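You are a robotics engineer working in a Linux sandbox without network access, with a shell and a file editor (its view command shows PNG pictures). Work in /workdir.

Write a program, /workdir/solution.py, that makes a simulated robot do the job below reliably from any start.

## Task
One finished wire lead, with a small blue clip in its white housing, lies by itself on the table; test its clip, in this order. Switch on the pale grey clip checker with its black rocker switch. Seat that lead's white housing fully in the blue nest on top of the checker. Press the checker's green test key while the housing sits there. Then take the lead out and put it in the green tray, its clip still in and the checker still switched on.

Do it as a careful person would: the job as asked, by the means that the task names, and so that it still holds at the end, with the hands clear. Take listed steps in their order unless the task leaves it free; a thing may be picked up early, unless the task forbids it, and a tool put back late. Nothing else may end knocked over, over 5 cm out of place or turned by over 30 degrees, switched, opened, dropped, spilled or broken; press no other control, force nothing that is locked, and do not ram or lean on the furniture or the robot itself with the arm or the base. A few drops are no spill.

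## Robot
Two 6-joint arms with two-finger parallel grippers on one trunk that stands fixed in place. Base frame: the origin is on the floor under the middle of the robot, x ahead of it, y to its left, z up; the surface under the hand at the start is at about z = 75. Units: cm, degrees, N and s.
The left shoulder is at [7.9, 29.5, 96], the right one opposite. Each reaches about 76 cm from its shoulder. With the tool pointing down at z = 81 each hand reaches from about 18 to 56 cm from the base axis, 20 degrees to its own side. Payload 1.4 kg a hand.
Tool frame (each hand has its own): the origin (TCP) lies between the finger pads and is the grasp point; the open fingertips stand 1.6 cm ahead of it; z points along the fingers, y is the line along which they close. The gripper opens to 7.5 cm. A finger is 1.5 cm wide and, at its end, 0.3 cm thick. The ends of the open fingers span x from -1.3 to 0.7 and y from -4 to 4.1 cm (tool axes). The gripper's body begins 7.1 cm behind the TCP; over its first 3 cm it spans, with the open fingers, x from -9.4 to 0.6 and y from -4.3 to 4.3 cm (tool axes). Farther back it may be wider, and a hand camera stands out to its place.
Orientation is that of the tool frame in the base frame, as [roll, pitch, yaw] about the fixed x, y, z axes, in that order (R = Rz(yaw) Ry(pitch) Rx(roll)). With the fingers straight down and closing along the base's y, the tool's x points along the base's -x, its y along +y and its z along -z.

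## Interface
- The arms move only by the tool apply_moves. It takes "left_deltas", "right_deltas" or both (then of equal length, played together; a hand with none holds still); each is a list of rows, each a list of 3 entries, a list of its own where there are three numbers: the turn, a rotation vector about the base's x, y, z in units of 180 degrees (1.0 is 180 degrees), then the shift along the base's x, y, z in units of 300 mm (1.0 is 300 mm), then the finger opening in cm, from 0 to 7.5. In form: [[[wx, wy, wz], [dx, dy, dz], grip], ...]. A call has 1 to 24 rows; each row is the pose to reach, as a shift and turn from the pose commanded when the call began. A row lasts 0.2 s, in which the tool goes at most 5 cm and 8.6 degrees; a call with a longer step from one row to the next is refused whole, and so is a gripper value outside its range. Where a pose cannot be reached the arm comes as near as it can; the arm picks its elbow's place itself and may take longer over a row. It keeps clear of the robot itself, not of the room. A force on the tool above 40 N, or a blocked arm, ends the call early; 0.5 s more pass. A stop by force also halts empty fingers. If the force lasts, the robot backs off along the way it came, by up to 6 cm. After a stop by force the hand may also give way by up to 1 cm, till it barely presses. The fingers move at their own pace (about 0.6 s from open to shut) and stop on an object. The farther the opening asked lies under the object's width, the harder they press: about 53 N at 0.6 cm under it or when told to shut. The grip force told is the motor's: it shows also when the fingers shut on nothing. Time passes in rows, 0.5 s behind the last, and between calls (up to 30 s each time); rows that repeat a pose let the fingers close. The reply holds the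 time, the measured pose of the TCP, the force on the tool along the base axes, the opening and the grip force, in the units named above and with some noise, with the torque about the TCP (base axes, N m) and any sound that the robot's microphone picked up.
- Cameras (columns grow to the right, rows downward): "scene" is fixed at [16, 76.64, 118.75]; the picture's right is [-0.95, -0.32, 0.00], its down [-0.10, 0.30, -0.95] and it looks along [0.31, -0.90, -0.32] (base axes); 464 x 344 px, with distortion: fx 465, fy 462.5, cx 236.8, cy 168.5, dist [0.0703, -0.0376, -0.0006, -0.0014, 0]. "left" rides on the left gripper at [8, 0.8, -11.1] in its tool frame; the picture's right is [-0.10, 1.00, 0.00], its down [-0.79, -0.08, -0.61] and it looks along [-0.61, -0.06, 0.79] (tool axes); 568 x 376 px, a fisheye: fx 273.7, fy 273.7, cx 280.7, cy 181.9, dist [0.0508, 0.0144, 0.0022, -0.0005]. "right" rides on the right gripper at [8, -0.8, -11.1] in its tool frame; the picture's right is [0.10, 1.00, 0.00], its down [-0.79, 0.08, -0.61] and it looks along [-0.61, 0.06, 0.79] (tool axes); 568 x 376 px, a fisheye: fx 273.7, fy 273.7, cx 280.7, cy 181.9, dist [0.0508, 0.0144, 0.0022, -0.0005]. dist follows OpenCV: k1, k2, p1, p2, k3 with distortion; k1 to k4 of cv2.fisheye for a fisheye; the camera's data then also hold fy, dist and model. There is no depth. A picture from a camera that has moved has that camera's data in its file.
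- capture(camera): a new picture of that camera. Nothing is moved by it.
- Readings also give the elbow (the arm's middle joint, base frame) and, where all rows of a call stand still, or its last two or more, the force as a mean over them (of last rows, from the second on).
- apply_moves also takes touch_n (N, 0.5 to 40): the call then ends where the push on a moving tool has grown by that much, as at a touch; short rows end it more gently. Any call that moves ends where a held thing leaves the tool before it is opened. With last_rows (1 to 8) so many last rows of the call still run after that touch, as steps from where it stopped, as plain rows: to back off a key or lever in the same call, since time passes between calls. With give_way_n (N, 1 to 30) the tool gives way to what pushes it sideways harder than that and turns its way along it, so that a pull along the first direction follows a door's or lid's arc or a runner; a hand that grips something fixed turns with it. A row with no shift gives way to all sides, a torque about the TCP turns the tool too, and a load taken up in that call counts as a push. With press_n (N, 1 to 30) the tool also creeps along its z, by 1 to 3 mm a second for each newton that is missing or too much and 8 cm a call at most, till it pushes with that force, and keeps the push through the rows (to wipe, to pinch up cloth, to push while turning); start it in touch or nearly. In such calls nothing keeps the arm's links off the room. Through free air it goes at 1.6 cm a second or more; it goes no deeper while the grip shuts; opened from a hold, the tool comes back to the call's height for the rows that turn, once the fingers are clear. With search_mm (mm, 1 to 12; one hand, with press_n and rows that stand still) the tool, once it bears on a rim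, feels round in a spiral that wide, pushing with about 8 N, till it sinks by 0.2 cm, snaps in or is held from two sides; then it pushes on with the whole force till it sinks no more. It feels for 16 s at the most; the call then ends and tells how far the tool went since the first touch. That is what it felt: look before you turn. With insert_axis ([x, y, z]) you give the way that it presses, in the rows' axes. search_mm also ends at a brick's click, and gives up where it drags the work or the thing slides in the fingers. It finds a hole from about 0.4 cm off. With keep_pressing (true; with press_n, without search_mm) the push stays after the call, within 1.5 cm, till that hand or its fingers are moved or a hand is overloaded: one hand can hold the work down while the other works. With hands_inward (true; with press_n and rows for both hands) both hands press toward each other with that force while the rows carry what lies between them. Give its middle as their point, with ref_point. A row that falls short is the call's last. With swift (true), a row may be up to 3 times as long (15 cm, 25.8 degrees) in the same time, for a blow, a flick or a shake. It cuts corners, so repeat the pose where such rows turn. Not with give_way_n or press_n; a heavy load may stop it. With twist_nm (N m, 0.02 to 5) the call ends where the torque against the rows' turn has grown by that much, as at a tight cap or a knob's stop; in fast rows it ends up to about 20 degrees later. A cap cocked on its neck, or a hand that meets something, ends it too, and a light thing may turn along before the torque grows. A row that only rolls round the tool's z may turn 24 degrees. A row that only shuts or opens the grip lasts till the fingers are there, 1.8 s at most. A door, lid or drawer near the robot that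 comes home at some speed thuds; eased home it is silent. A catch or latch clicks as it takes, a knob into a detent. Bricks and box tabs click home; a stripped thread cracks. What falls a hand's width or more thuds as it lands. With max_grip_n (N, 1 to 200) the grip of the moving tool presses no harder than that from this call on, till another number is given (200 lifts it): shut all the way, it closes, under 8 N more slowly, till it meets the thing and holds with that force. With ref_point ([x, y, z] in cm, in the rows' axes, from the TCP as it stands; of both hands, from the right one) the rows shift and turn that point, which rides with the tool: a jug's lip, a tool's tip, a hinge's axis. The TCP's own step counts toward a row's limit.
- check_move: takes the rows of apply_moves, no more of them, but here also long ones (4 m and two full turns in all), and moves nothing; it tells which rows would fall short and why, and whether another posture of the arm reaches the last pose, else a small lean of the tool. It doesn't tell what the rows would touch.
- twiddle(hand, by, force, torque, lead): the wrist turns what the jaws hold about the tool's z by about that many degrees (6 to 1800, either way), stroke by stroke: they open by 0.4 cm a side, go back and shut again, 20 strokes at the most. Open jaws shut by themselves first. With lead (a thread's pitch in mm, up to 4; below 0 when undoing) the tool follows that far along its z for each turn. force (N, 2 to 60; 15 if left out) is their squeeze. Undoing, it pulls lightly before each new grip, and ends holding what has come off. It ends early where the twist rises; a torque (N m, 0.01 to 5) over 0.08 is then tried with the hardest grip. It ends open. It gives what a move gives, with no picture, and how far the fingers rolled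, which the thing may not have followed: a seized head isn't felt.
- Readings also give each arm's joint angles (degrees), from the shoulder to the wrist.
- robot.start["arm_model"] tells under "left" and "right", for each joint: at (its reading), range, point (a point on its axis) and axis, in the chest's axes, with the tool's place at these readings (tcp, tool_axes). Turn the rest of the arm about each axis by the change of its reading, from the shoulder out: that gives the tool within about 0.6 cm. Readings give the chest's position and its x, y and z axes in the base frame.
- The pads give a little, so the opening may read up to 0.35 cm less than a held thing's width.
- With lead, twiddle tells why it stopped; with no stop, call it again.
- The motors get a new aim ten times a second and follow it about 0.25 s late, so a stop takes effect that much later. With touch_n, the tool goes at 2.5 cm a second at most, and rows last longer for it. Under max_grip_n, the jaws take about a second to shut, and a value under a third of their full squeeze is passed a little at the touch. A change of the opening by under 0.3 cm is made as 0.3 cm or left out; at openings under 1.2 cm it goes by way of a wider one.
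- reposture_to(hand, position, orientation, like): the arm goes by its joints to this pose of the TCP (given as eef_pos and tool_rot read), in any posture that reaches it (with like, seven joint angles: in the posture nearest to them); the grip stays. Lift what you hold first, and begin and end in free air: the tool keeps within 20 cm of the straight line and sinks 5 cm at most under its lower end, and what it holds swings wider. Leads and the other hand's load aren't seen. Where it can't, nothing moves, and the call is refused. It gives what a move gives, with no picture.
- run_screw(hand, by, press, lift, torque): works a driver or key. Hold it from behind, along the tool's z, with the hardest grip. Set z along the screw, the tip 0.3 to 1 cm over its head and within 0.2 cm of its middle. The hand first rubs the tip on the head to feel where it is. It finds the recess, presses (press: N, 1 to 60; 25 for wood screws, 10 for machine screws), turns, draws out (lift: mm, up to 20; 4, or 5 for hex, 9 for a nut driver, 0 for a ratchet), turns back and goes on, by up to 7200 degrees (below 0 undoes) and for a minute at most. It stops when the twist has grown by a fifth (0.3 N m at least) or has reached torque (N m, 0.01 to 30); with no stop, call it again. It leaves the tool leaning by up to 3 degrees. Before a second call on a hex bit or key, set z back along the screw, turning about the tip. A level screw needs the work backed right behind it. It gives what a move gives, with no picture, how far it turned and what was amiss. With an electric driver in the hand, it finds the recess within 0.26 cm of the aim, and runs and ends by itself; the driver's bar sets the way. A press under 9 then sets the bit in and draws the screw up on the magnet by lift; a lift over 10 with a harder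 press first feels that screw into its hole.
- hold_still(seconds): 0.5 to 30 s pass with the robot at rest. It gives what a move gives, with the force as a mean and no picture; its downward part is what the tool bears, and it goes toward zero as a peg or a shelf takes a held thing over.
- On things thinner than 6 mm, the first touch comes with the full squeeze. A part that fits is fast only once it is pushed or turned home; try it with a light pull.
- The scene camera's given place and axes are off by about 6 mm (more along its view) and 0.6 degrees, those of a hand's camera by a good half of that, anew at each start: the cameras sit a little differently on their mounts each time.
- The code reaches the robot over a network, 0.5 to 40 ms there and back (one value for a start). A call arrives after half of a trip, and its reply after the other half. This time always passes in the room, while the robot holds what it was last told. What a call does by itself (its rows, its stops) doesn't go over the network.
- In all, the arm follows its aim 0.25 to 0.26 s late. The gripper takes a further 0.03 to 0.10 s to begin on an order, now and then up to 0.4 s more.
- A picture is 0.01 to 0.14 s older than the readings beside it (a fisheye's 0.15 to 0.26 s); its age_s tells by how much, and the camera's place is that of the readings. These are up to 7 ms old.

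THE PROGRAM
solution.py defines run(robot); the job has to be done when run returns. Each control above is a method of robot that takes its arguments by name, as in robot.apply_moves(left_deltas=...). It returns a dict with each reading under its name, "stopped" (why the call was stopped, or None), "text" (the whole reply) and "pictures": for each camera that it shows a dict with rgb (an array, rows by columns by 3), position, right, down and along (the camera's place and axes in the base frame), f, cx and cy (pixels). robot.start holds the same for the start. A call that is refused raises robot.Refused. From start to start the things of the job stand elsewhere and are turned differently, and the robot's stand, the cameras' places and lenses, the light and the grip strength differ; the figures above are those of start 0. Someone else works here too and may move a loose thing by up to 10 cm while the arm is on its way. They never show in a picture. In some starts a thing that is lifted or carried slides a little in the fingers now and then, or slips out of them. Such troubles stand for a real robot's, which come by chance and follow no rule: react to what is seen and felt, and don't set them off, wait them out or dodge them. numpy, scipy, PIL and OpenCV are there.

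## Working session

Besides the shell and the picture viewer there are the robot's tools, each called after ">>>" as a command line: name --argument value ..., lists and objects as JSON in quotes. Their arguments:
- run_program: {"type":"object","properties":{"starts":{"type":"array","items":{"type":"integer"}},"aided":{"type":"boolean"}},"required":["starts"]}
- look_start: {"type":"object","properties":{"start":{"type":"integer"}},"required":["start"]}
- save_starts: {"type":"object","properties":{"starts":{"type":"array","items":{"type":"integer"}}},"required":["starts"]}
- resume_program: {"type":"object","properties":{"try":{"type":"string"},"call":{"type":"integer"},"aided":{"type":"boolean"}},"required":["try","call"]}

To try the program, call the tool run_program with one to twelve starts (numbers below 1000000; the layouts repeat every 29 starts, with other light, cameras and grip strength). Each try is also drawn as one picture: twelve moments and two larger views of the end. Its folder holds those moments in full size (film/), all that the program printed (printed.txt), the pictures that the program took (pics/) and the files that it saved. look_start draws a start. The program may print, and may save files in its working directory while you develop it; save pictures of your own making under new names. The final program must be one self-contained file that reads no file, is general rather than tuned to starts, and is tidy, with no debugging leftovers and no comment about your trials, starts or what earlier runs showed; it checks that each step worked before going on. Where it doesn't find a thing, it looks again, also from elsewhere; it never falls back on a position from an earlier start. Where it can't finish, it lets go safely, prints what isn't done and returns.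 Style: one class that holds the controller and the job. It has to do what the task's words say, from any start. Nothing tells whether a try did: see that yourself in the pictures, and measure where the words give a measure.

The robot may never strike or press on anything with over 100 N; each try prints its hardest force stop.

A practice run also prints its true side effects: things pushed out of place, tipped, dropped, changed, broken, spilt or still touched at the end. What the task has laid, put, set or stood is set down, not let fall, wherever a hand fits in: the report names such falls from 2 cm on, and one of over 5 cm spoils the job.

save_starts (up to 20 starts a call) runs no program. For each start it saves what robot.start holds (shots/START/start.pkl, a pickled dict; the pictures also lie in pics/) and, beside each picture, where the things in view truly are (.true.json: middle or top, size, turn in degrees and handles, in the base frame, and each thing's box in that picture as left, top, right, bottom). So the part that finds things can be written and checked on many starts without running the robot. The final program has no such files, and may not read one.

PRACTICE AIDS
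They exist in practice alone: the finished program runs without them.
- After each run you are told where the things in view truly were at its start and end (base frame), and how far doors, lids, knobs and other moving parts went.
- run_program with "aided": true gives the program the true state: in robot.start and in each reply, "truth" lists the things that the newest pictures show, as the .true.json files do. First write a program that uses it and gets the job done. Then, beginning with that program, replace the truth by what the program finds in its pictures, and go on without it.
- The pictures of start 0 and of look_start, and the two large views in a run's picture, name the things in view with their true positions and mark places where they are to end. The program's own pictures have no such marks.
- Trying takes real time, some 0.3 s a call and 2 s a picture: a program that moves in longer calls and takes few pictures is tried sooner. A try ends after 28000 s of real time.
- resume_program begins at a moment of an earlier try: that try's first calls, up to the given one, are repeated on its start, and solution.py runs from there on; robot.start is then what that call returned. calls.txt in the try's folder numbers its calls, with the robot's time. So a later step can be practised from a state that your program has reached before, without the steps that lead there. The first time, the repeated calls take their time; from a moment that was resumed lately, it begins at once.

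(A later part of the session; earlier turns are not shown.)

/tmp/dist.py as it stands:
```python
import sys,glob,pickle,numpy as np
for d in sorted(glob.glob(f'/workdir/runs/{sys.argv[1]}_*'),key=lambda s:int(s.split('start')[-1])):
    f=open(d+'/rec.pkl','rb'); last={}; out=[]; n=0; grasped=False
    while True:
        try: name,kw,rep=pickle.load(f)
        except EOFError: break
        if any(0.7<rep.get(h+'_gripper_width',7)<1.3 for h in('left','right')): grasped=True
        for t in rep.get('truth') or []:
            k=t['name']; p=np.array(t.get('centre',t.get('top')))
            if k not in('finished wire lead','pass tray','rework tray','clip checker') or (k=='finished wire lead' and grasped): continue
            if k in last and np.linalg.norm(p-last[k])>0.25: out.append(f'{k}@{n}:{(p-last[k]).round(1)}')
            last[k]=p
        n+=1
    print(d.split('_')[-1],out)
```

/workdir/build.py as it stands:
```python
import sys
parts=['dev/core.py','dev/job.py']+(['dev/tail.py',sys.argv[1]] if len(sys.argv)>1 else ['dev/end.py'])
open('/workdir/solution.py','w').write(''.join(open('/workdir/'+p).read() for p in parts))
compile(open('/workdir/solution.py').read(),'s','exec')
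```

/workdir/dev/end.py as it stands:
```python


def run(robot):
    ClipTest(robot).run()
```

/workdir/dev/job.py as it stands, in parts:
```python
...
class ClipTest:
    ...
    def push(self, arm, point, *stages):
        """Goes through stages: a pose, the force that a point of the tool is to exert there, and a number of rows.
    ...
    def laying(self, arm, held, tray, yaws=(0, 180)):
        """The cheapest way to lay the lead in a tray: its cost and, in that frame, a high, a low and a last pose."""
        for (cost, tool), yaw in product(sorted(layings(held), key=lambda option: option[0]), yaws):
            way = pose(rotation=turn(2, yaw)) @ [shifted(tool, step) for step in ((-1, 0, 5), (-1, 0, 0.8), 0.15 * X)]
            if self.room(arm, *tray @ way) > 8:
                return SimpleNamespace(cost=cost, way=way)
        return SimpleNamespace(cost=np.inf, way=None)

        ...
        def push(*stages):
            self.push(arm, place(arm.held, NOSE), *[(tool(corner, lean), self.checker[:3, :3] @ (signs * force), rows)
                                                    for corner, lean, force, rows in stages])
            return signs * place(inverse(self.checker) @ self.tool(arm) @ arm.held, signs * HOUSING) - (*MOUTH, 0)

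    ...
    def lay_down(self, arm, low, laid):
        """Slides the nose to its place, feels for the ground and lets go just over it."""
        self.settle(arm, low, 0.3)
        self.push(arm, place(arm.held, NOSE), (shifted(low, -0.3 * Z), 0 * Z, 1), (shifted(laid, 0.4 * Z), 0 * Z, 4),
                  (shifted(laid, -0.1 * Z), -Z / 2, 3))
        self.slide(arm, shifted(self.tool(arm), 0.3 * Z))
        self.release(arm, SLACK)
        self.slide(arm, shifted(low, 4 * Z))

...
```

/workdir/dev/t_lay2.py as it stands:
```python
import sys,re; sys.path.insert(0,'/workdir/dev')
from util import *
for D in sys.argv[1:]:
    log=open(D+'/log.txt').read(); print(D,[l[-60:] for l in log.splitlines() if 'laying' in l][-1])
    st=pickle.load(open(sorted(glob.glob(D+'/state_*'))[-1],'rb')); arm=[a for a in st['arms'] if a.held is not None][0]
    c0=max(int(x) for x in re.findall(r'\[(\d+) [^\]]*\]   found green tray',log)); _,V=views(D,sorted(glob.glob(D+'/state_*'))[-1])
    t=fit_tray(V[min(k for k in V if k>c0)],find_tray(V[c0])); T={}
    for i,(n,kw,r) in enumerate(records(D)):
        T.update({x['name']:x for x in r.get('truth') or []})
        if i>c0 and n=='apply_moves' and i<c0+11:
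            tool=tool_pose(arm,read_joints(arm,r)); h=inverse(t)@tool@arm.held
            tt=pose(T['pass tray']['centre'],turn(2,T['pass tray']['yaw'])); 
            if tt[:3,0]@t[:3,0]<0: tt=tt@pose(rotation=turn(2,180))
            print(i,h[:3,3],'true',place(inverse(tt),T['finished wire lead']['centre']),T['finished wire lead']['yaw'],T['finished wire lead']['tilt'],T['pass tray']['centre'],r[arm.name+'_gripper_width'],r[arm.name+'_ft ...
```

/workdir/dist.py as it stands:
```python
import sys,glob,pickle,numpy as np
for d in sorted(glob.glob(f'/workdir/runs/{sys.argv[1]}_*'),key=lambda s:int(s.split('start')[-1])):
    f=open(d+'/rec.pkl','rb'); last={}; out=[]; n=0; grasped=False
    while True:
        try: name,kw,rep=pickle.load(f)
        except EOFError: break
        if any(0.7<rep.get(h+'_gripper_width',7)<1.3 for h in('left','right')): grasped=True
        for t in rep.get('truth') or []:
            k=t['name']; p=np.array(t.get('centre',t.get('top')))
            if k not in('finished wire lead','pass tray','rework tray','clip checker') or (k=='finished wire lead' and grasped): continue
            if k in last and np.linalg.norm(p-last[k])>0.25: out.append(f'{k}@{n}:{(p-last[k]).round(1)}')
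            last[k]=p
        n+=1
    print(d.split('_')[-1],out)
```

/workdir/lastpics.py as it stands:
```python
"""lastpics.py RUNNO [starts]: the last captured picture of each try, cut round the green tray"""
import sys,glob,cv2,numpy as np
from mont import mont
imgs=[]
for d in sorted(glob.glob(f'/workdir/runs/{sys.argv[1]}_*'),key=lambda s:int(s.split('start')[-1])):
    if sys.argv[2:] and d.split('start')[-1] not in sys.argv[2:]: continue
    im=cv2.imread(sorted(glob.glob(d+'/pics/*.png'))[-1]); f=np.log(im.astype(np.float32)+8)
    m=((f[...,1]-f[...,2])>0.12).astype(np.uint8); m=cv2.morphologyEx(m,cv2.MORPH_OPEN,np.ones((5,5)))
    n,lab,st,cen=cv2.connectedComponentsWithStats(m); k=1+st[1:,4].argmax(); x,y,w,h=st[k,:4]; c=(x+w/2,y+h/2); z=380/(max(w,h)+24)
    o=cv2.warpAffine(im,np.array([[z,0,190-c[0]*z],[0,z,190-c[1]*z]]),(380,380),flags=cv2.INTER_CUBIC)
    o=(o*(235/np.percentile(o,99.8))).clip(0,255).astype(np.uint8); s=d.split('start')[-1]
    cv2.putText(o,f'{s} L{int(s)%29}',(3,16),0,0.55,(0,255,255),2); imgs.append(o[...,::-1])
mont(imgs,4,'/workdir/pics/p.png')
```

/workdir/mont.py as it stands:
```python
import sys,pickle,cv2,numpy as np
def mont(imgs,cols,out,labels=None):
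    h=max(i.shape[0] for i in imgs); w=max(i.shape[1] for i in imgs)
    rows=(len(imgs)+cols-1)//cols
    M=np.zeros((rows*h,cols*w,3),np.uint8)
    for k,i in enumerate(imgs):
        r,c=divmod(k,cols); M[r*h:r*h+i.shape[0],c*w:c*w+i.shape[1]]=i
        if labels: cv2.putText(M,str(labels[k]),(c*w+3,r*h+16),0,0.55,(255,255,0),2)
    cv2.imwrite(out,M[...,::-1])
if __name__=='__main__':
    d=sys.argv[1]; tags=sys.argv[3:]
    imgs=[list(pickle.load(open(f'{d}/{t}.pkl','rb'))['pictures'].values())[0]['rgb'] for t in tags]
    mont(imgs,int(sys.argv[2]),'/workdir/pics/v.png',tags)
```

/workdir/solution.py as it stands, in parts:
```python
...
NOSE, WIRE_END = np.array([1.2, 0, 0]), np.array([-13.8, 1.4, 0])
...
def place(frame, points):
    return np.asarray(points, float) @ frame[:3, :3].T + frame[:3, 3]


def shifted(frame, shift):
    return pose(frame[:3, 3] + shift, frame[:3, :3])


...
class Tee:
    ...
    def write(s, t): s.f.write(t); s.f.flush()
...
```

>>> run_program --starts '[8750,11679,14611,17540,20448,23374,26325,29244]' --aided true

```text
start 8750: the program ran to its end; ended at 299 s after 143 calls; force stops 0; side effects: none; picture: runs/029_start8750/film.png
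truly, at the start (base frame, cm): checker power switch middle [58.8, -4.7, 79.1], turned to -12.0 degrees (shut -12.0, open 12.0); finished wire lead middle [39.2, -13.0, 75.4], turned -90.0 degrees; checker nest top [62.7, -5.3, 79.4], turned -90.0 degrees; checker test key middle [58.8, -8.5, 79.4], slid to -0.0 (shut 0.0, open 0.3); pass tray middle [63.5, 7.2, 76.4], turned -167.0 degrees; rework tray middle [50.3, -12.7, 76.3], turned -90.0 degrees; parts scale tare button middle [48.9, -36.4, 76.9], slid to -0.0 (shut 0.0, open 0.2); clip checker middle [61.5, -8.5, 77.8], turned -90.0 degrees; parts scale middle [57.5, -30.9, 75.9], turned -90.0 degrees; flexible wire lead middle [57.5, 26.0, 78.3], turned 122.0 degrees; flexible wire lead middle [67.8, -6.2, 75.4], turned -178.0 degrees; flexible wire lead middle [60.1, 26.0, 77.5], turned 135.0 degrees
truly, at the end (base frame, cm): checker power switch middle [58.8, -4.7, 79.1], turned to 12.0 degrees (shut -12.0, open 12.0); finished wire lead middle [57.4, 7.0, 75.9], turned 103.0 degrees; checker nest top [62.7, -5.3, 79.4], turned -90.0 degrees; checker test key middle [58.8, -8.5, 79.4], slid to -0.0 (shut 0.0, open 0.3); pass tray middle [63.5, 7.2, 76.4], turned -167.0 degrees; parts scale tare button middle [48.9, -36.4, 76.9], slid to -0.0 (shut 0.0, open 0.2); flexible wire lead middle [54.1, 38.6, 75.4], turned 80.0 degrees; flexible wire lead middle [57.5, 26.0, 78.3], turned 122.0 degrees; banded lead hank middle [61.1, 29.2, 76.9], turned -90.0 degrees; parts scale middle [57.5, -30.9, 75.9], turned -90.0 degrees; rework tray middle [50.3, -12.7, 76.3], turned -90.0 degrees; flexible wire lead middle [60.1, 26.0, 77.5], turned 135.0 degrees; retainer clip middle [57.4, 43.2, 75.2], turned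 170.0 degrees; retainer clip middle [57.5, 45.4, 76.2], turned 101.0 degrees; retainer clip middle [58.3, 43.7, 76.2], turned -78.0 degrees; retainer clip middle [58.8, 42.4, 76.0], turned 62.0 degrees
truly, parts that move: checker power switch turns from -12 (shut) to 12 (open) degrees: -12 at the start, -12 to 12 on the way, 12 at the end; checker test key slides from 0 (shut) to 3 (open) mm: -0 at the start, -0 to 3 on the way, -0 at the end; parts scale tare button slides from 0 (shut) to 2 (open) mm: -0 at the start, -0 to -0 on the way, -0 at the end

start 11679: the program ran to its end; ended at 283 s after 134 calls; force stops 0; side effects: none; picture: runs/029_start11679/film.png
truly, at the start (base frame, cm): checker power switch middle [58.8, -4.7, 79.1], turned to -12.0 degrees (shut -12.0, open 12.0); finished wire lead middle [39.2, -13.0, 75.4], turned -90.0 degrees; checker nest top [62.7, -5.3, 79.4], turned -90.0 degrees; checker test key middle [58.8, -8.5, 79.4], slid to -0.0 (shut 0.0, open 0.3); pass tray middle [63.5, 7.2, 76.4], turned -167.0 degrees; rework tray middle [50.3, -12.7, 76.3], turned -90.0 degrees; parts scale tare button middle [48.9, -36.4, 76.9], slid to -0.0 (shut 0.0, open 0.2); clip checker middle [61.5, -8.5, 77.8], turned -90.0 degrees; parts scale middle [57.5, -30.9, 75.9], turned -90.0 degrees; flexible wire lead middle [57.5, 26.0, 78.3], turned 122.0 degrees; flexible wire lead middle [60.1, 26.0, 77.5], turned 135.0 degrees; banded lead hank middle [61.1, 29.2, 76.9], turned -90.0 degrees
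truly, at the end (base frame, cm): checker power switch middle [58.8, -4.7, 79.1], turned to 12.0 degrees (shut -12.0, open 12.0); finished wire lead middle [57.5, 6.8, 76.0], turned 105.0 degrees; checker nest top [62.7, -5.3, 79.4], turned -90.0 degrees; checker test key middle [58.8, -8.5, 79.4], slid to -0.0 (shut 0.0, open 0.3); pass tray middle [63.6, 7.1, 76.4], turned -167.0 degrees; parts scale tare button middle [48.9, -36.4, 76.9], slid to -0.0 (shut 0.0, open 0.2); flexible wire lead middle [54.1, 38.6, 75.4], turned 80.0 degrees; flexible wire lead middle [57.5, 26.0, 78.3], turned 122.0 degrees; banded lead hank middle [61.1, 29.2, 76.9], turned -90.0 degrees; parts scale middle [57.5, -30.9, 75.9], turned -90.0 degrees; rework tray middle [50.3, -12.7, 76.3], turned -90.0 degrees; flexible wire lead middle [60.1, 26.0, 77.5], turned 135.0 degrees; retainer clip middle [57.4, 43.2, 75.2], turned 170.0 degrees; retainer clip middle [57.5, 45.4, 76.2], turned 101.0 degrees; retainer clip middle [58.3, 43.7, 76.2], turned -78.0 degrees; retainer clip middle [58.8, 42.4, 76.0], turned 62.0 degrees
truly, parts that move: checker power switch turns from -12 (shut) to 12 (open) degrees: -12 at the start, -12 to 12 on the way, 12 at the end; checker test key slides from 0 (shut) to 3 (open) mm: -0 at the start, -0 to 3 on the way, -0 at the end; parts scale tare button slides from 0 (shut) to 2 (open) mm: -0 at the start, -0 to -0 on the way, -0 at the end

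start 14611: the program ran to its end; ended at 319 s after 160 calls; force stops 0; side effects: none; picture: runs/029_start14611/film.png
truly, at the start (base frame, cm): checker power switch middle [63.8, 0.3, 79.1], turned to -12.0 degrees (shut -12.0, open 12.0); finished wire lead middle [44.2, -8.0, 75.4], turned -90.0 degrees; checker nest top [67.7, -0.3, 79.4], turned -90.0 degrees; checker test key middle [63.8, -3.5, 79.4], slid to -0.0 (shut 0.0, open 0.3); pass tray middle [59.3, 13.6, 76.3], turned -155.0 degrees; rework tray middle [55.3, -7.7, 76.3], turned -90.0 degrees; parts scale tare button middle [53.9, -31.4, 76.9], slid to -0.0 (shut 0.0, open 0.2); parts scale middle [62.5, -25.9, 75.9], turned -90.0 degrees; flexible wire lead middle [62.5, 30.9, 78.3], turned 122.0 degrees; clip checker middle [66.5, -3.5, 77.8], turned -90.0 degrees; banded lead hank middle [66.1, 34.2, 76.9], turned -90.0 degrees; flexible wire lead middle [65.1, 31.0, 77.5], turned 135.0 degrees
truly, at the end (base frame, cm): checker power switch middle [63.8, 0.2, 79.1], turned to 12.0 degrees (shut -12.0, open 12.0); finished wire lead middle [53.1, 12.0, 76.1], turned 117.0 degrees; checker nest top [67.7, -0.3, 79.4], turned -90.0 degrees; checker test key middle [63.8, -3.5, 79.4], slid to -0.0 (shut 0.0, open 0.3); pass tray middle [59.1, 13.6, 76.3], turned -155.0 degrees; parts scale tare button middle [53.9, -31.4, 76.9], slid to -0.0 (shut 0.0, open 0.2); flexible wire lead middle [62.5, 30.9, 78.3], turned 122.0 degrees; flexible wire lead middle [59.1, 43.6, 75.4], turned 80.0 degrees; banded lead hank middle [66.1, 34.2, 76.9], turned -90.0 degrees; parts scale middle [62.5, -25.9, 75.9], turned -90.0 degrees; rework tray middle [55.3, -7.7, 76.3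], turned -90.0 degrees; flexible wire lead middle [65.1, 31.0, 77.5], turned 135.0 degrees; retainer clip middle [62.4, 48.2, 75.2], turned 170.0 degrees
truly, parts that move: checker power switch turns from -12 (shut) to 12 (open) degrees: -12 at the start, -12 to 12 on the way, 12 at the end; checker test key slides from 0 (shut) to 3 (open) mm: -0 at the start, -0 to 3 on the way, -0 at the end; parts scale tare button slides from 0 (shut) to 2 (open) mm: -0 at the start, -0 to -0 on the way, -0 at the end

start 17540: the program ran to its end; ended at 321 s after 162 calls; force stops 0; side effects: none; picture: runs/029_start17540/film.png
truly, at the start (base frame, cm): checker power switch middle [63.8, 0.3, 79.1], turned to -12.0 degrees (shut -12.0, open 12.0); finished wire lead middle [44.2, -8.0, 75.4], turned -90.0 degrees; checker nest top [67.7, -0.3, 79.4], turned -90.0 degrees; checker test key middle [63.8, -3.5, 79.4], slid to -0.0 (shut 0.0, open 0.3); pass tray middle [59.3, 13.6, 76.3], turned -155.0 degrees; rework tray middle [55.3, -7.7, 76.3], turned -90.0 degrees; parts scale tare button middle [53.9, -31.4, 76.9], slid to -0.0 (shut 0.0, open 0.2); flexible wire lead middle [62.5, 30.9, 78.3], turned 122.0 degrees
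truly, at the end (base frame, cm): checker power switch middle [63.7, 0.2, 79.1], turned to 12.0 degrees (shut -12.0, open 12.0); finished wire lead middle [53.6, 11.7, 75.9], turned 117.0 degrees; checker nest top [67.6, -0.3, 79.4], turned -90.0 degrees; checker test key middle [63.8, -3.5, 79.4], slid to -0.0 (shut 0.0, open 0.3); pass tray middle [59.1, 13.5, 76.3], turned -154.0 degrees; parts scale tare button middle [53.9, -31.4, 76.9], slid to -0.0 (shut 0.0, open 0.2); flexible wire lead middle [62.5, 30.9, 78.3], turned 122.0 degrees; flexible wire lead middle [59.1, 43.6, 75.4], turned 80.0 degrees; banded lead hank middle [66.1, 34.2, 76.9], turned -90.0 degrees; parts scale middle [62.5, -25.9, 75.9], turned -90.0 degrees; rework tray middle [55.3, -7.7, 76.3], turned -90.0 degrees; flexible wire lead middle [65.1, 31.0, 77.5], turned 135.0 degrees
truly, parts that move: checker power switch turns from -12 (shut) to 12 (open) degrees: -12 at the start, -12 to 12 on the way, 12 at the end; checker test key slides from 0 (shut) to 3 (open) mm: -0 at the start, -0 to 3 on the way, -0 at the end; parts scale tare button slides from 0 (shut) to 2 (open) mm: -0 at the start, -0 to -0 on the way, -0 at the end

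start 20448: the program ran to its end; ended at 315 s after 166 calls; force stops 0; side effects: none; picture: runs/029_start20448/film.png
truly, at the start (base frame, cm): checker power switch middle [63.8, -4.7, 79.1], turned to -12.0 degrees (shut -12.0, open 12.0); finished wire lead middle [44.2, -13.0, 75.4], turned -90.0 degrees; checker nest top [67.7, -5.3, 79.4], turned -90.0 degrees; checker test key middle [63.8, -8.5, 79.4], slid to -0.0 (shut 0.0, open 0.3); pass tray middle [67.6, 10.5, 76.4], turned -66.0 degrees; rework tray middle [55.3, -12.7, 76.3], turned -90.0 degrees; parts scale tare button middle [53.9, -36.4, 76.9], slid to -0.0 (shut 0.0, open 0.2); clip checker middle [66.5, -8.5, 77.8], turned -90.0 degrees; parts scale middle [62.5, -30.9, 75.9], turned -90.0 degrees
truly, at the end (base frame, cm): checker power switch middle [63.8, -4.8, 79.1], turned to 12.0 degrees (shut -12.0, open 12.0); finished wire lead middle [65.7, 16.3, 76.1], turned 23.0 degrees; checker nest top [67.7, -5.3, 79.4], turned -90.0 degrees; checker test key middle [63.8, -8.5, 79.4], slid to -0.0 (shut 0.0, open 0.3); pass tray middle [67.6, 10.6, 76.4], turned -66.0 degrees; parts scale tare button middle [53.9, -36.4, 76.9], slid to -0.0 (shut 0.0, open 0.2); flexible wire lead middle [59.1, 38.6, 75.4], turned 80.0 degrees; rework tray middle [55.3, -12.7, 76.3], turned -90.0 degrees; banded lead hank middle [66.1, 29.2, 76.9], turned -90.0 degrees; flexible wire lead middle [62.5, 25.9, 78.3], turned 122.0 degrees; parts scale middle [62.5, -30.9, 75.9], turned -90.0 degrees; retainer clip middle [62.4, 43.2, 75.2], turned 170.0 degrees; flexible wire lead middle [65.1, 26.0, 77.5], turned 135.0 degrees; retainer clip middle [62.5, 45.4, 76.2], turned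 101.0 degrees; retainer clip middle [63.3, 43.7, 76.2], turned -78.0 degrees; retainer clip middle [62.5, 45.0, 75.6], turned 127.0 degrees
truly, parts that move: checker power switch turns from -12 (shut) to 12 (open) degrees: -12 at the start, -12 to 12 on the way, 12 at the end; checker test key slides from 0 (shut) to 3 (open) mm: -0 at the start, -0 to 3 on the way, -0 at the end; parts scale tare button slides from 0 (shut) to 2 (open) mm: -0 at the start, -0 to -0 on the way, -0 at the end

start 23374: the program ran to its end; ended at 322 s after 147 calls; force stops 0; side effects: none; picture: runs/029_start23374/film.png
truly, at the start (base frame, cm): checker power switch middle [58.8, 5.3, 79.1], turned to -12.0 degrees (shut -12.0, open 12.0); finished wire lead middle [39.2, -3.0, 75.4], turned -90.0 degrees; checker nest top [62.7, 4.7, 79.4], turned -90.0 degrees; checker test key middle [58.8, 1.5, 79.4], slid to -0.0 (shut 0.0, open 0.3); pass tray middle [63.0, 17.2, 76.4], turned 17.0 degrees; rework tray middle [50.3, -2.7, 76.3], turned -90.0 degrees; parts scale tare button middle [48.9, -26.4, 76.9], slid to -0.0 (shut 0.0, open 0.2); flexible wire lead middle [57.5, 36.0, 78.3], turned 122.0 degrees; parts scale middle [57.5, -20.9, 75.9], turned -90.0 degrees; clip checker middle [61.5, 1.5, 77.8], turned -90.0 degrees; flexible wire lead middle [60.1, 36.0, 77.5], turned 135.0 degrees; banded lead hank middle [61.1, 39.2, 76.9], turned -90.0 degrees
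truly, at the end (base frame, cm): checker power switch middle [58.8, 5.3, 79.1], turned to 12.0 degrees (shut -12.0, open 12.0); finished wire lead middle [56.9, 16.7, 76.1], turned 107.0 degrees; checker nest top [62.7, 4.7, 79.4], turned -90.0 degrees; checker test key middle [58.8, 1.5, 79.4], slid to -0.0 (shut 0.0, open 0.3); pass tray middle [62.9, 17.2, 76.4], turned 17.0 degrees; parts scale tare button middle [48.9, -26.4, 76.9], slid to -0.0 (shut 0.0, open 0.2); flexible wire lead middle [57.5, 36.0, 78.3], turned 122.0 degrees; banded lead hank middle [61.1, 39.2, 76.9], turned -90.0 degrees; flexible wire lead middle [60.1, 36.0, 77.5], turned 135.0 degrees; flexible wire lead middle [54.1, 48.7, 75.4], turned 80.0 degrees; parts scale middle [57.5, -20.9, 75.9], turned -90.0 degrees; retainer clip middle [57.4, 53.2, 75.2], turned 170.0 degrees; retainer clip middle [58.8, 52.4, 76.0], turned 62.0 degrees; retainer clip middle [58.3, 53.7, 76.2], turned -78.0 degrees; retainer clip middle [58.9, 52.2, 75.4], turned -26.0 degrees; rework tray middle [50.3, -2.7, 76.3], turned -90.0 degrees
truly, parts that move: checker power switch turns from -12 (shut) to 12 (open) degrees: -12 at the start, -12 to 12 on the way, 12 at the end; checker test key slides from 0 (shut) to 3 (open) mm: -0 at the start, -0 to 3 on the way, -0 at the end; parts scale tare button slides from 0 (shut) to 2 (open) mm: -0 at the start, -0 to -0 on the way, -0 at the end

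start 26325: the program ran to its end; ended at 275 s after 138 calls; force stops 0; side effects: none; picture: runs/029_start26325/film.png
truly, at the start (base frame, cm): checker power switch middle [58.8, 5.3, 79.1], turned to -12.0 degrees (shut -12.0, open 12.0); finished wire lead middle [39.2, -3.0, 75.4], turned -90.0 degrees; checker nest top [62.7, 4.7, 79.4], turned -90.0 degrees; checker test key middle [58.8, 1.5, 79.4], slid to -0.0 (shut 0.0, open 0.3); pass tray middle [58.6, 16.9, 76.3], turned -24.0 degrees; rework tray middle [50.3, -2.7, 76.3], turned -90.0 degrees; parts scale tare button middle [48.9, -26.4, 76.9], slid to -0.0 (shut 0.0, open 0.2); flexible wire lead middle [57.5, 36.0, 78.3], turned 122.0 degrees; clip checker middle [61.5, 1.5, 77.8], turned -90.0 degrees; parts scale middle [57.5, -20.9, 75.9], turned -90.0 degrees; flexible wire lead middle [60.1, 36.0, 77.5], turned 135.0 degrees; banded lead hank middle [61.1, 39.2, 76.9], turned -90.0 degrees
truly, at the end (base frame, cm): checker power switch middle [58.8, 5.3, 79.1], turned to 12.0 degrees (shut -12.0, open 12.0); finished wire lead middle [53.1, 20.8, 75.9], turned -131.0 degrees; checker nest top [62.7, 4.7, 79.4], turned -90.0 degrees; checker test key middle [58.8, 1.5, 79.4], slid to -0.0 (shut 0.0, open 0.3); pass tray middle [58.3, 17.0, 76.3], turned -24.0 degrees; parts scale tare button middle [48.9, -26.4, 76.9], slid to -0.0 (shut 0.0, open 0.2); flexible wire lead middle [57.5, 36.0, 78.3], turned 122.0 degrees; banded lead hank middle [61.1, 39.2, 76.9], turned -90.0 degrees; flexible wire lead middle [60.1, 36.0, 77.5], turned 135.0 degrees; flexible wire lead middle [54.1, 48.7, 75.4], turned 80.0 degrees; parts scale middle [57.5, -20.9, 75.9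], turned -90.0 degrees; retainer clip middle [57.4, 53.2, 75.2], turned 170.0 degrees; retainer clip middle [58.8, 52.4, 76.0], turned 62.0 degrees; retainer clip middle [58.3, 53.7, 76.2], turned -78.0 degrees; retainer clip middle [58.9, 52.2, 75.4], turned -26.0 degrees; retainer clip middle [59.3, 52.8, 76.4], turned -26.0 degrees
truly, parts that move: checker power switch turns from -12 (shut) to 12 (open) degrees: -12 at the start, -12 to 12 on the way, 12 at the end; checker test key slides from 0 (shut) to 3 (open) mm: -0 at the start, -0 to 3 on the way, -0 at the end; parts scale tare button slides from 0 (shut) to 2 (open) mm: -0 at the start, -0 to -0 on the way, -0 at the end

start 29244: the program ran to its end; ended at 246 s after 121 calls; force stops 0; side effects: none; picture: runs/029_start29244/film.png
truly, at the start (base frame, cm): checker power switch middle [58.8, 0.3, 79.1], turned to -12.0 degrees (shut -12.0, open 12.0); finished wire lead middle [39.2, -8.0, 75.4], turned -90.0 degrees; checker nest top [62.7, -0.3, 79.4], turned -90.0 degrees; checker test key middle [58.8, -3.5, 79.4], slid to -0.0 (shut 0.0, open 0.3); pass tray middle [48.4, 12.8, 76.3], turned 1.0 degrees; rework tray middle [50.3, -7.7, 76.3], turned -90.0 degrees; parts scale tare button middle [48.9, -31.4, 76.9], slid to -0.0 (shut 0.0, open 0.2); flexible wire lead middle [57.5, 31.0, 78.3], turned 122.0 degrees; clip checker middle [61.5, -3.5, 77.8], turned -90.0 degrees; flexible wire lead middle [60.1, 31.0, 77.5], turned 135.0 degrees; parts scale middle [57.5, -25.9, 75.9], turned -90.0 degrees; banded lead hank middle [61.1, 34.2, 76.9], turned -90.0 degrees
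truly, at the end (base frame, cm): checker power switch middle [58.8, 0.3, 79.1], turned to 12.0 degrees (shut -12.0, open 12.0); finished wire lead middle [41.6, 11.3, 75.9], turned -81.0 degrees; checker nest top [62.7, -0.3, 79.4], turned -90.0 degrees; checker test key middle [58.8, -3.5, 79.4], slid to -0.0 (shut 0.0, open 0.3); pass tray middle [48.2, 12.8, 76.3], turned 0.0 degrees; parts scale tare button middle [48.9, -31.4, 76.9], slid to -0.0 (shut 0.0, open 0.2); flexible wire lead middle [57.5, 31.0, 78.3], turned 122.0 degrees; banded lead hank middle [61.1, 34.2, 76.9], turned -90.0 degrees; flexible wire lead middle [54.1, 43.7, 75.4], turned 80.0 degrees; parts scale middle [57.5, -25.9, 75.9], turned -90.0 degrees; flexible wire lead middle [60.1, 31.0, 77.5], turned 135.0 degrees; rework tray middle [50.3, -7.7, 76.3], turned -90.0 degrees; retainer clip middle [57.4, 48.2, 75.2], turned 170.0 degrees; retainer clip middle [58.8, 47.4, 76.0], turned 62.0 degrees; retainer clip middle [58.3, 48.7, 76.2], turned -78.0 degrees; retainer clip middle [57.5, 50.4, 76.2], turned 101.0 degrees
truly, parts that move: checker power switch turns from -12 (shut) to 12 (open) degrees: -12 at the start, -12 to 12 on the way, 12 at the end; checker test key slides from 0 (shut) to 3 (open) mm: -0 at the start, -0 to 3 on the way, -0 at the end; parts scale tare button slides from 0 (shut) to 2 (open) mm: -0 at the start, -0 to -0 on the way, -0 at the end
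```

```bash
cd /workdir; grep -l Trouble runs/029_*/log.txt; python3 dist.py 029 | tr '\n' ' '; python3 lastpics.py 029; python3 dev/t_lay2.py runs/029_start17540 runs/029_start14611 | cut -c1-140; grep -E "grasped|held|laying" runs/029_start17540/log.txt | cut -c1-130
```

```text
start8750 [] start11679 [] start14611 [] start17540 [] start20448 [] start23374 [] start26325 ['pass tray@132:[-0.3  0.1  0. ]'] start29244 [] runs/029_start17540 ]   laying left 13.0 [-6.57  0.9  -0.25] [ 14.5  -6.4 178.2]
153 [-5.6   0.91  4.3 ] true [-5.43  0.66  3.9 ] 114.0 96 [59.3, 13.6, 76.3] 0.94 [-0.2, -1.2, 0.1]
155 [-5.5   0.86  0.53] true [-5.3   0.71  0.1 ] 115.0 96 [59.3, 13.6, 76.3] 0.94 [1.7, -0.5, 2.2]
156 [-6.27  0.85  0.01] true [-5.69  0.88 -0.3 ] 115.0 95 [59.1, 13.5, 76.3] 0.94 [5.0, -1.2, 5.2]
157 [-6.2   0.92  0.13] true [-5.73  1.02 -0.3 ] 115.0 95 [59.1, 13.5, 76.3] 0.94 [5.1, -1.6, -0.3]
158 [-6.21  0.93  0.08] true [-5.73  0.79 -0.4 ] 117.0 94 [59.1, 13.5, 76.3] 2.04 [0.2, 0.9, -0.2]
159 [-5.46  0.95  4.63] true [-5.73  0.79 -0.4 ] 117.0 94 [59.1, 13.5, 76.3] 2.04 [1.8, -0.5, -0.6]
160 [-8.44  4.61 17.62] true [-5.73  0.79 -0.4 ] 117.0 94 [59.1, 13.5, 76.3] 2.04 [0.0, 1.1, -1.8]
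162 [-20.71  30.47  19.96] true [-5.73  0.79 -0.4 ] 117.0 94 [59.1, 13.5, 76.3] 2.04 [3.1, -0.4, 1.4]
runs/029_start14611 ]   laying left 14.0 [-6.62  0.9  -0.15] [ 14.  -11.3 178.3]
151 [-5.56  1.07  4.46] true [-5.3   0.93  4.2 ] 116.0 100 [59.3, 13.6, 76.3] 0.96 [0.1, 0.1, 1.8]
153 [-5.47  0.87  0.68] true [-5.17  0.75  0.5 ] 116.0 100 [59.3, 13.6, 76.3] 0.96 [-1.1, 0.6, 2.0]
154 [-6.48  1.   -0.05] true [-6.14  1.1  -0.2 ] 116.0 100 [59.3, 13.6, 76.3] 0.96 [2.1, 0.5, 2.4]
155 [-6.63  1.2   0.17] true [-6.27  1.28 -0.1 ] 117.0 101 [59.2, 13.6, 76.3] 0.96 [3.7, -1.1, -0.5]
156 [-6.67  1.25  0.14] true [-6.11  1.09 -0.2 ] 117.0 105 [59.1, 13.6, 76.3] 1.95 [-2.0, 0.9, -1.1]
157 [-5.63  1.03  4.05] true [-6.11  1.09 -0.2 ] 117.0 105 [59.1, 13.6, 76.3] 1.95 [-3.6, 0.1, -0.7]
158 [-8.17  4.19 17.72] true [-6.11  1.09 -0.2 ] 117.0 105 [59.1, 13.6, 76.3] 1.95 [5.5, 0.1, 1.2]
160 [-20.31  30.7   19.94] true [-6.11  1.09 -0.2 ] 117.0 105 [59.1, 13.6, 76.3] 1.95 [2.2, -0.8, 1.6]
[71 154s f31]   grasped left 0.96 [ 0.72  0.   -0.39] ([44.2, -8.0, 75.4], -90.0, 90, None)
[79 173s f32]   held [-0.02  0.09  0.66 -0.17 -0.04  0.51] ([40.7, 0.5, 90.8], -10.0, 20, None)
[81 175s f33]   held [-0.07 -0.01 -0.04 -0.02  0.03  0.45] ([40.7, 0.5, 90.8], -10.0, 20, None)
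[86 179s f33]   grasped right 0.96 [-0.3   0.    0.23] ([40.7, 0.6, 90.8], -10.0, 20, None)
[92 195s f35]   held [ 0.03  0.03  0.01 -0.57 -0.02 -0.33] ([65.3, -0.1, 88.2], -92.0, 11, None)
[94 198s f37]   held [ 0.    0.02 -0.01 -0.33 -0.05  0.04] ([67.1, -0.2, 84.5], -91.0, 11, None)
[119 231s f40]   laying right 71.0 [-7.38 -1.79  0.41] [165.7  69.3 178.7]
[127 241s f42]   grasped right 0.96 [-0.56  0.    0.27] ([67.7, -0.3, 80.6], -90.0, 0, None)
[130 245s f44]   held [ 0.01  0.01  0.38 -0.03 -0.03  0.01] ([62.7, -0.7, 84.9], -90.0, 1, None)
[133 255s f45]   laying right 70.0 [-7.38 -1.91  0.41] [165.7  69.3 178.7]
[133 255s f45]   laying left 14.0 [-6.62  0.9  -0.15] [ 14.  -11.3 178.3]
[140 277s f46]   held [ 0.17 -0.02 -0.52 -0.23  0.13 -0.69] ([34.8, 0.0, 100.2], 9.0, 19, None)
[142 279s f47]   held [ 0.15 -0.03  0.12  0.23  0.26  0.83] ([34.8, 0.0, 100.2], 9.0, 19, None)
[145 282s f47]   grasped left 0.94 [ 1.25  0.   -0.3 ] ([34.9, 0.0, 100.2], 9.0, 19, None)
[152 300s f48]   laying left 13.0 [-6.57  0.9  -0.25] [ 14.5  -6.4 178.2]
```

View /workdir/pics/p.png

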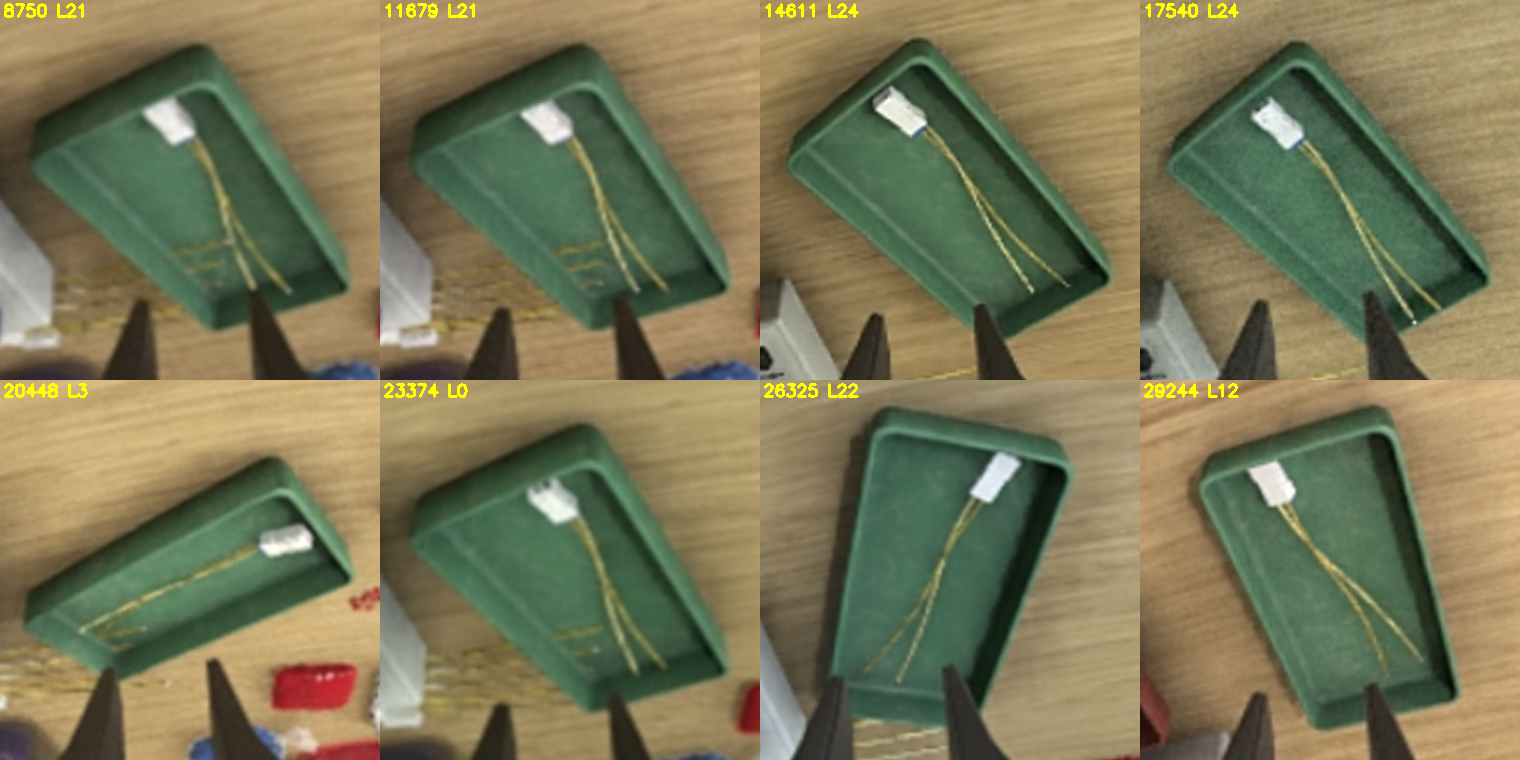

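```bash
cd /workdir && python3 - <<'E'
j=open('/workdir/dev/job.py').read()
def rep(s,old,new):
    assert s.count(old)==1,(s.count(old),old); return s.replace(old,new)
j=rep(j,'((-1, 0, 5), (-1, 0, 0.8), 0.15 * X)','((-1, 0, 5), (-1, 0, 1.2), 0.15 * X)')
j=rep(j,'''        self.push(arm, place(arm.held, NOSE), (shifted(low, -0.3 * Z), 0 * Z, 1), (shifted(laid, 0.4 * Z), 0 * Z, 4),
                  (shifted(laid, -0.1 * Z), -Z / 2, 3))
''','''        self.push(arm, place(arm.held, NOSE), (shifted(low, -0.2 * Z), 0 * Z, 1), (shifted(laid, 0.8 * Z), 0 * Z, 4),
                  (shifted(laid, -0.1 * Z), -Z / 2, 6))
''')
open('/workdir/dev/job.py','w').write(j)
E
python3 build.py; awk 'length>120' solution.py; cp solution.py dev/final_b.py
```

```text
(no output)
```

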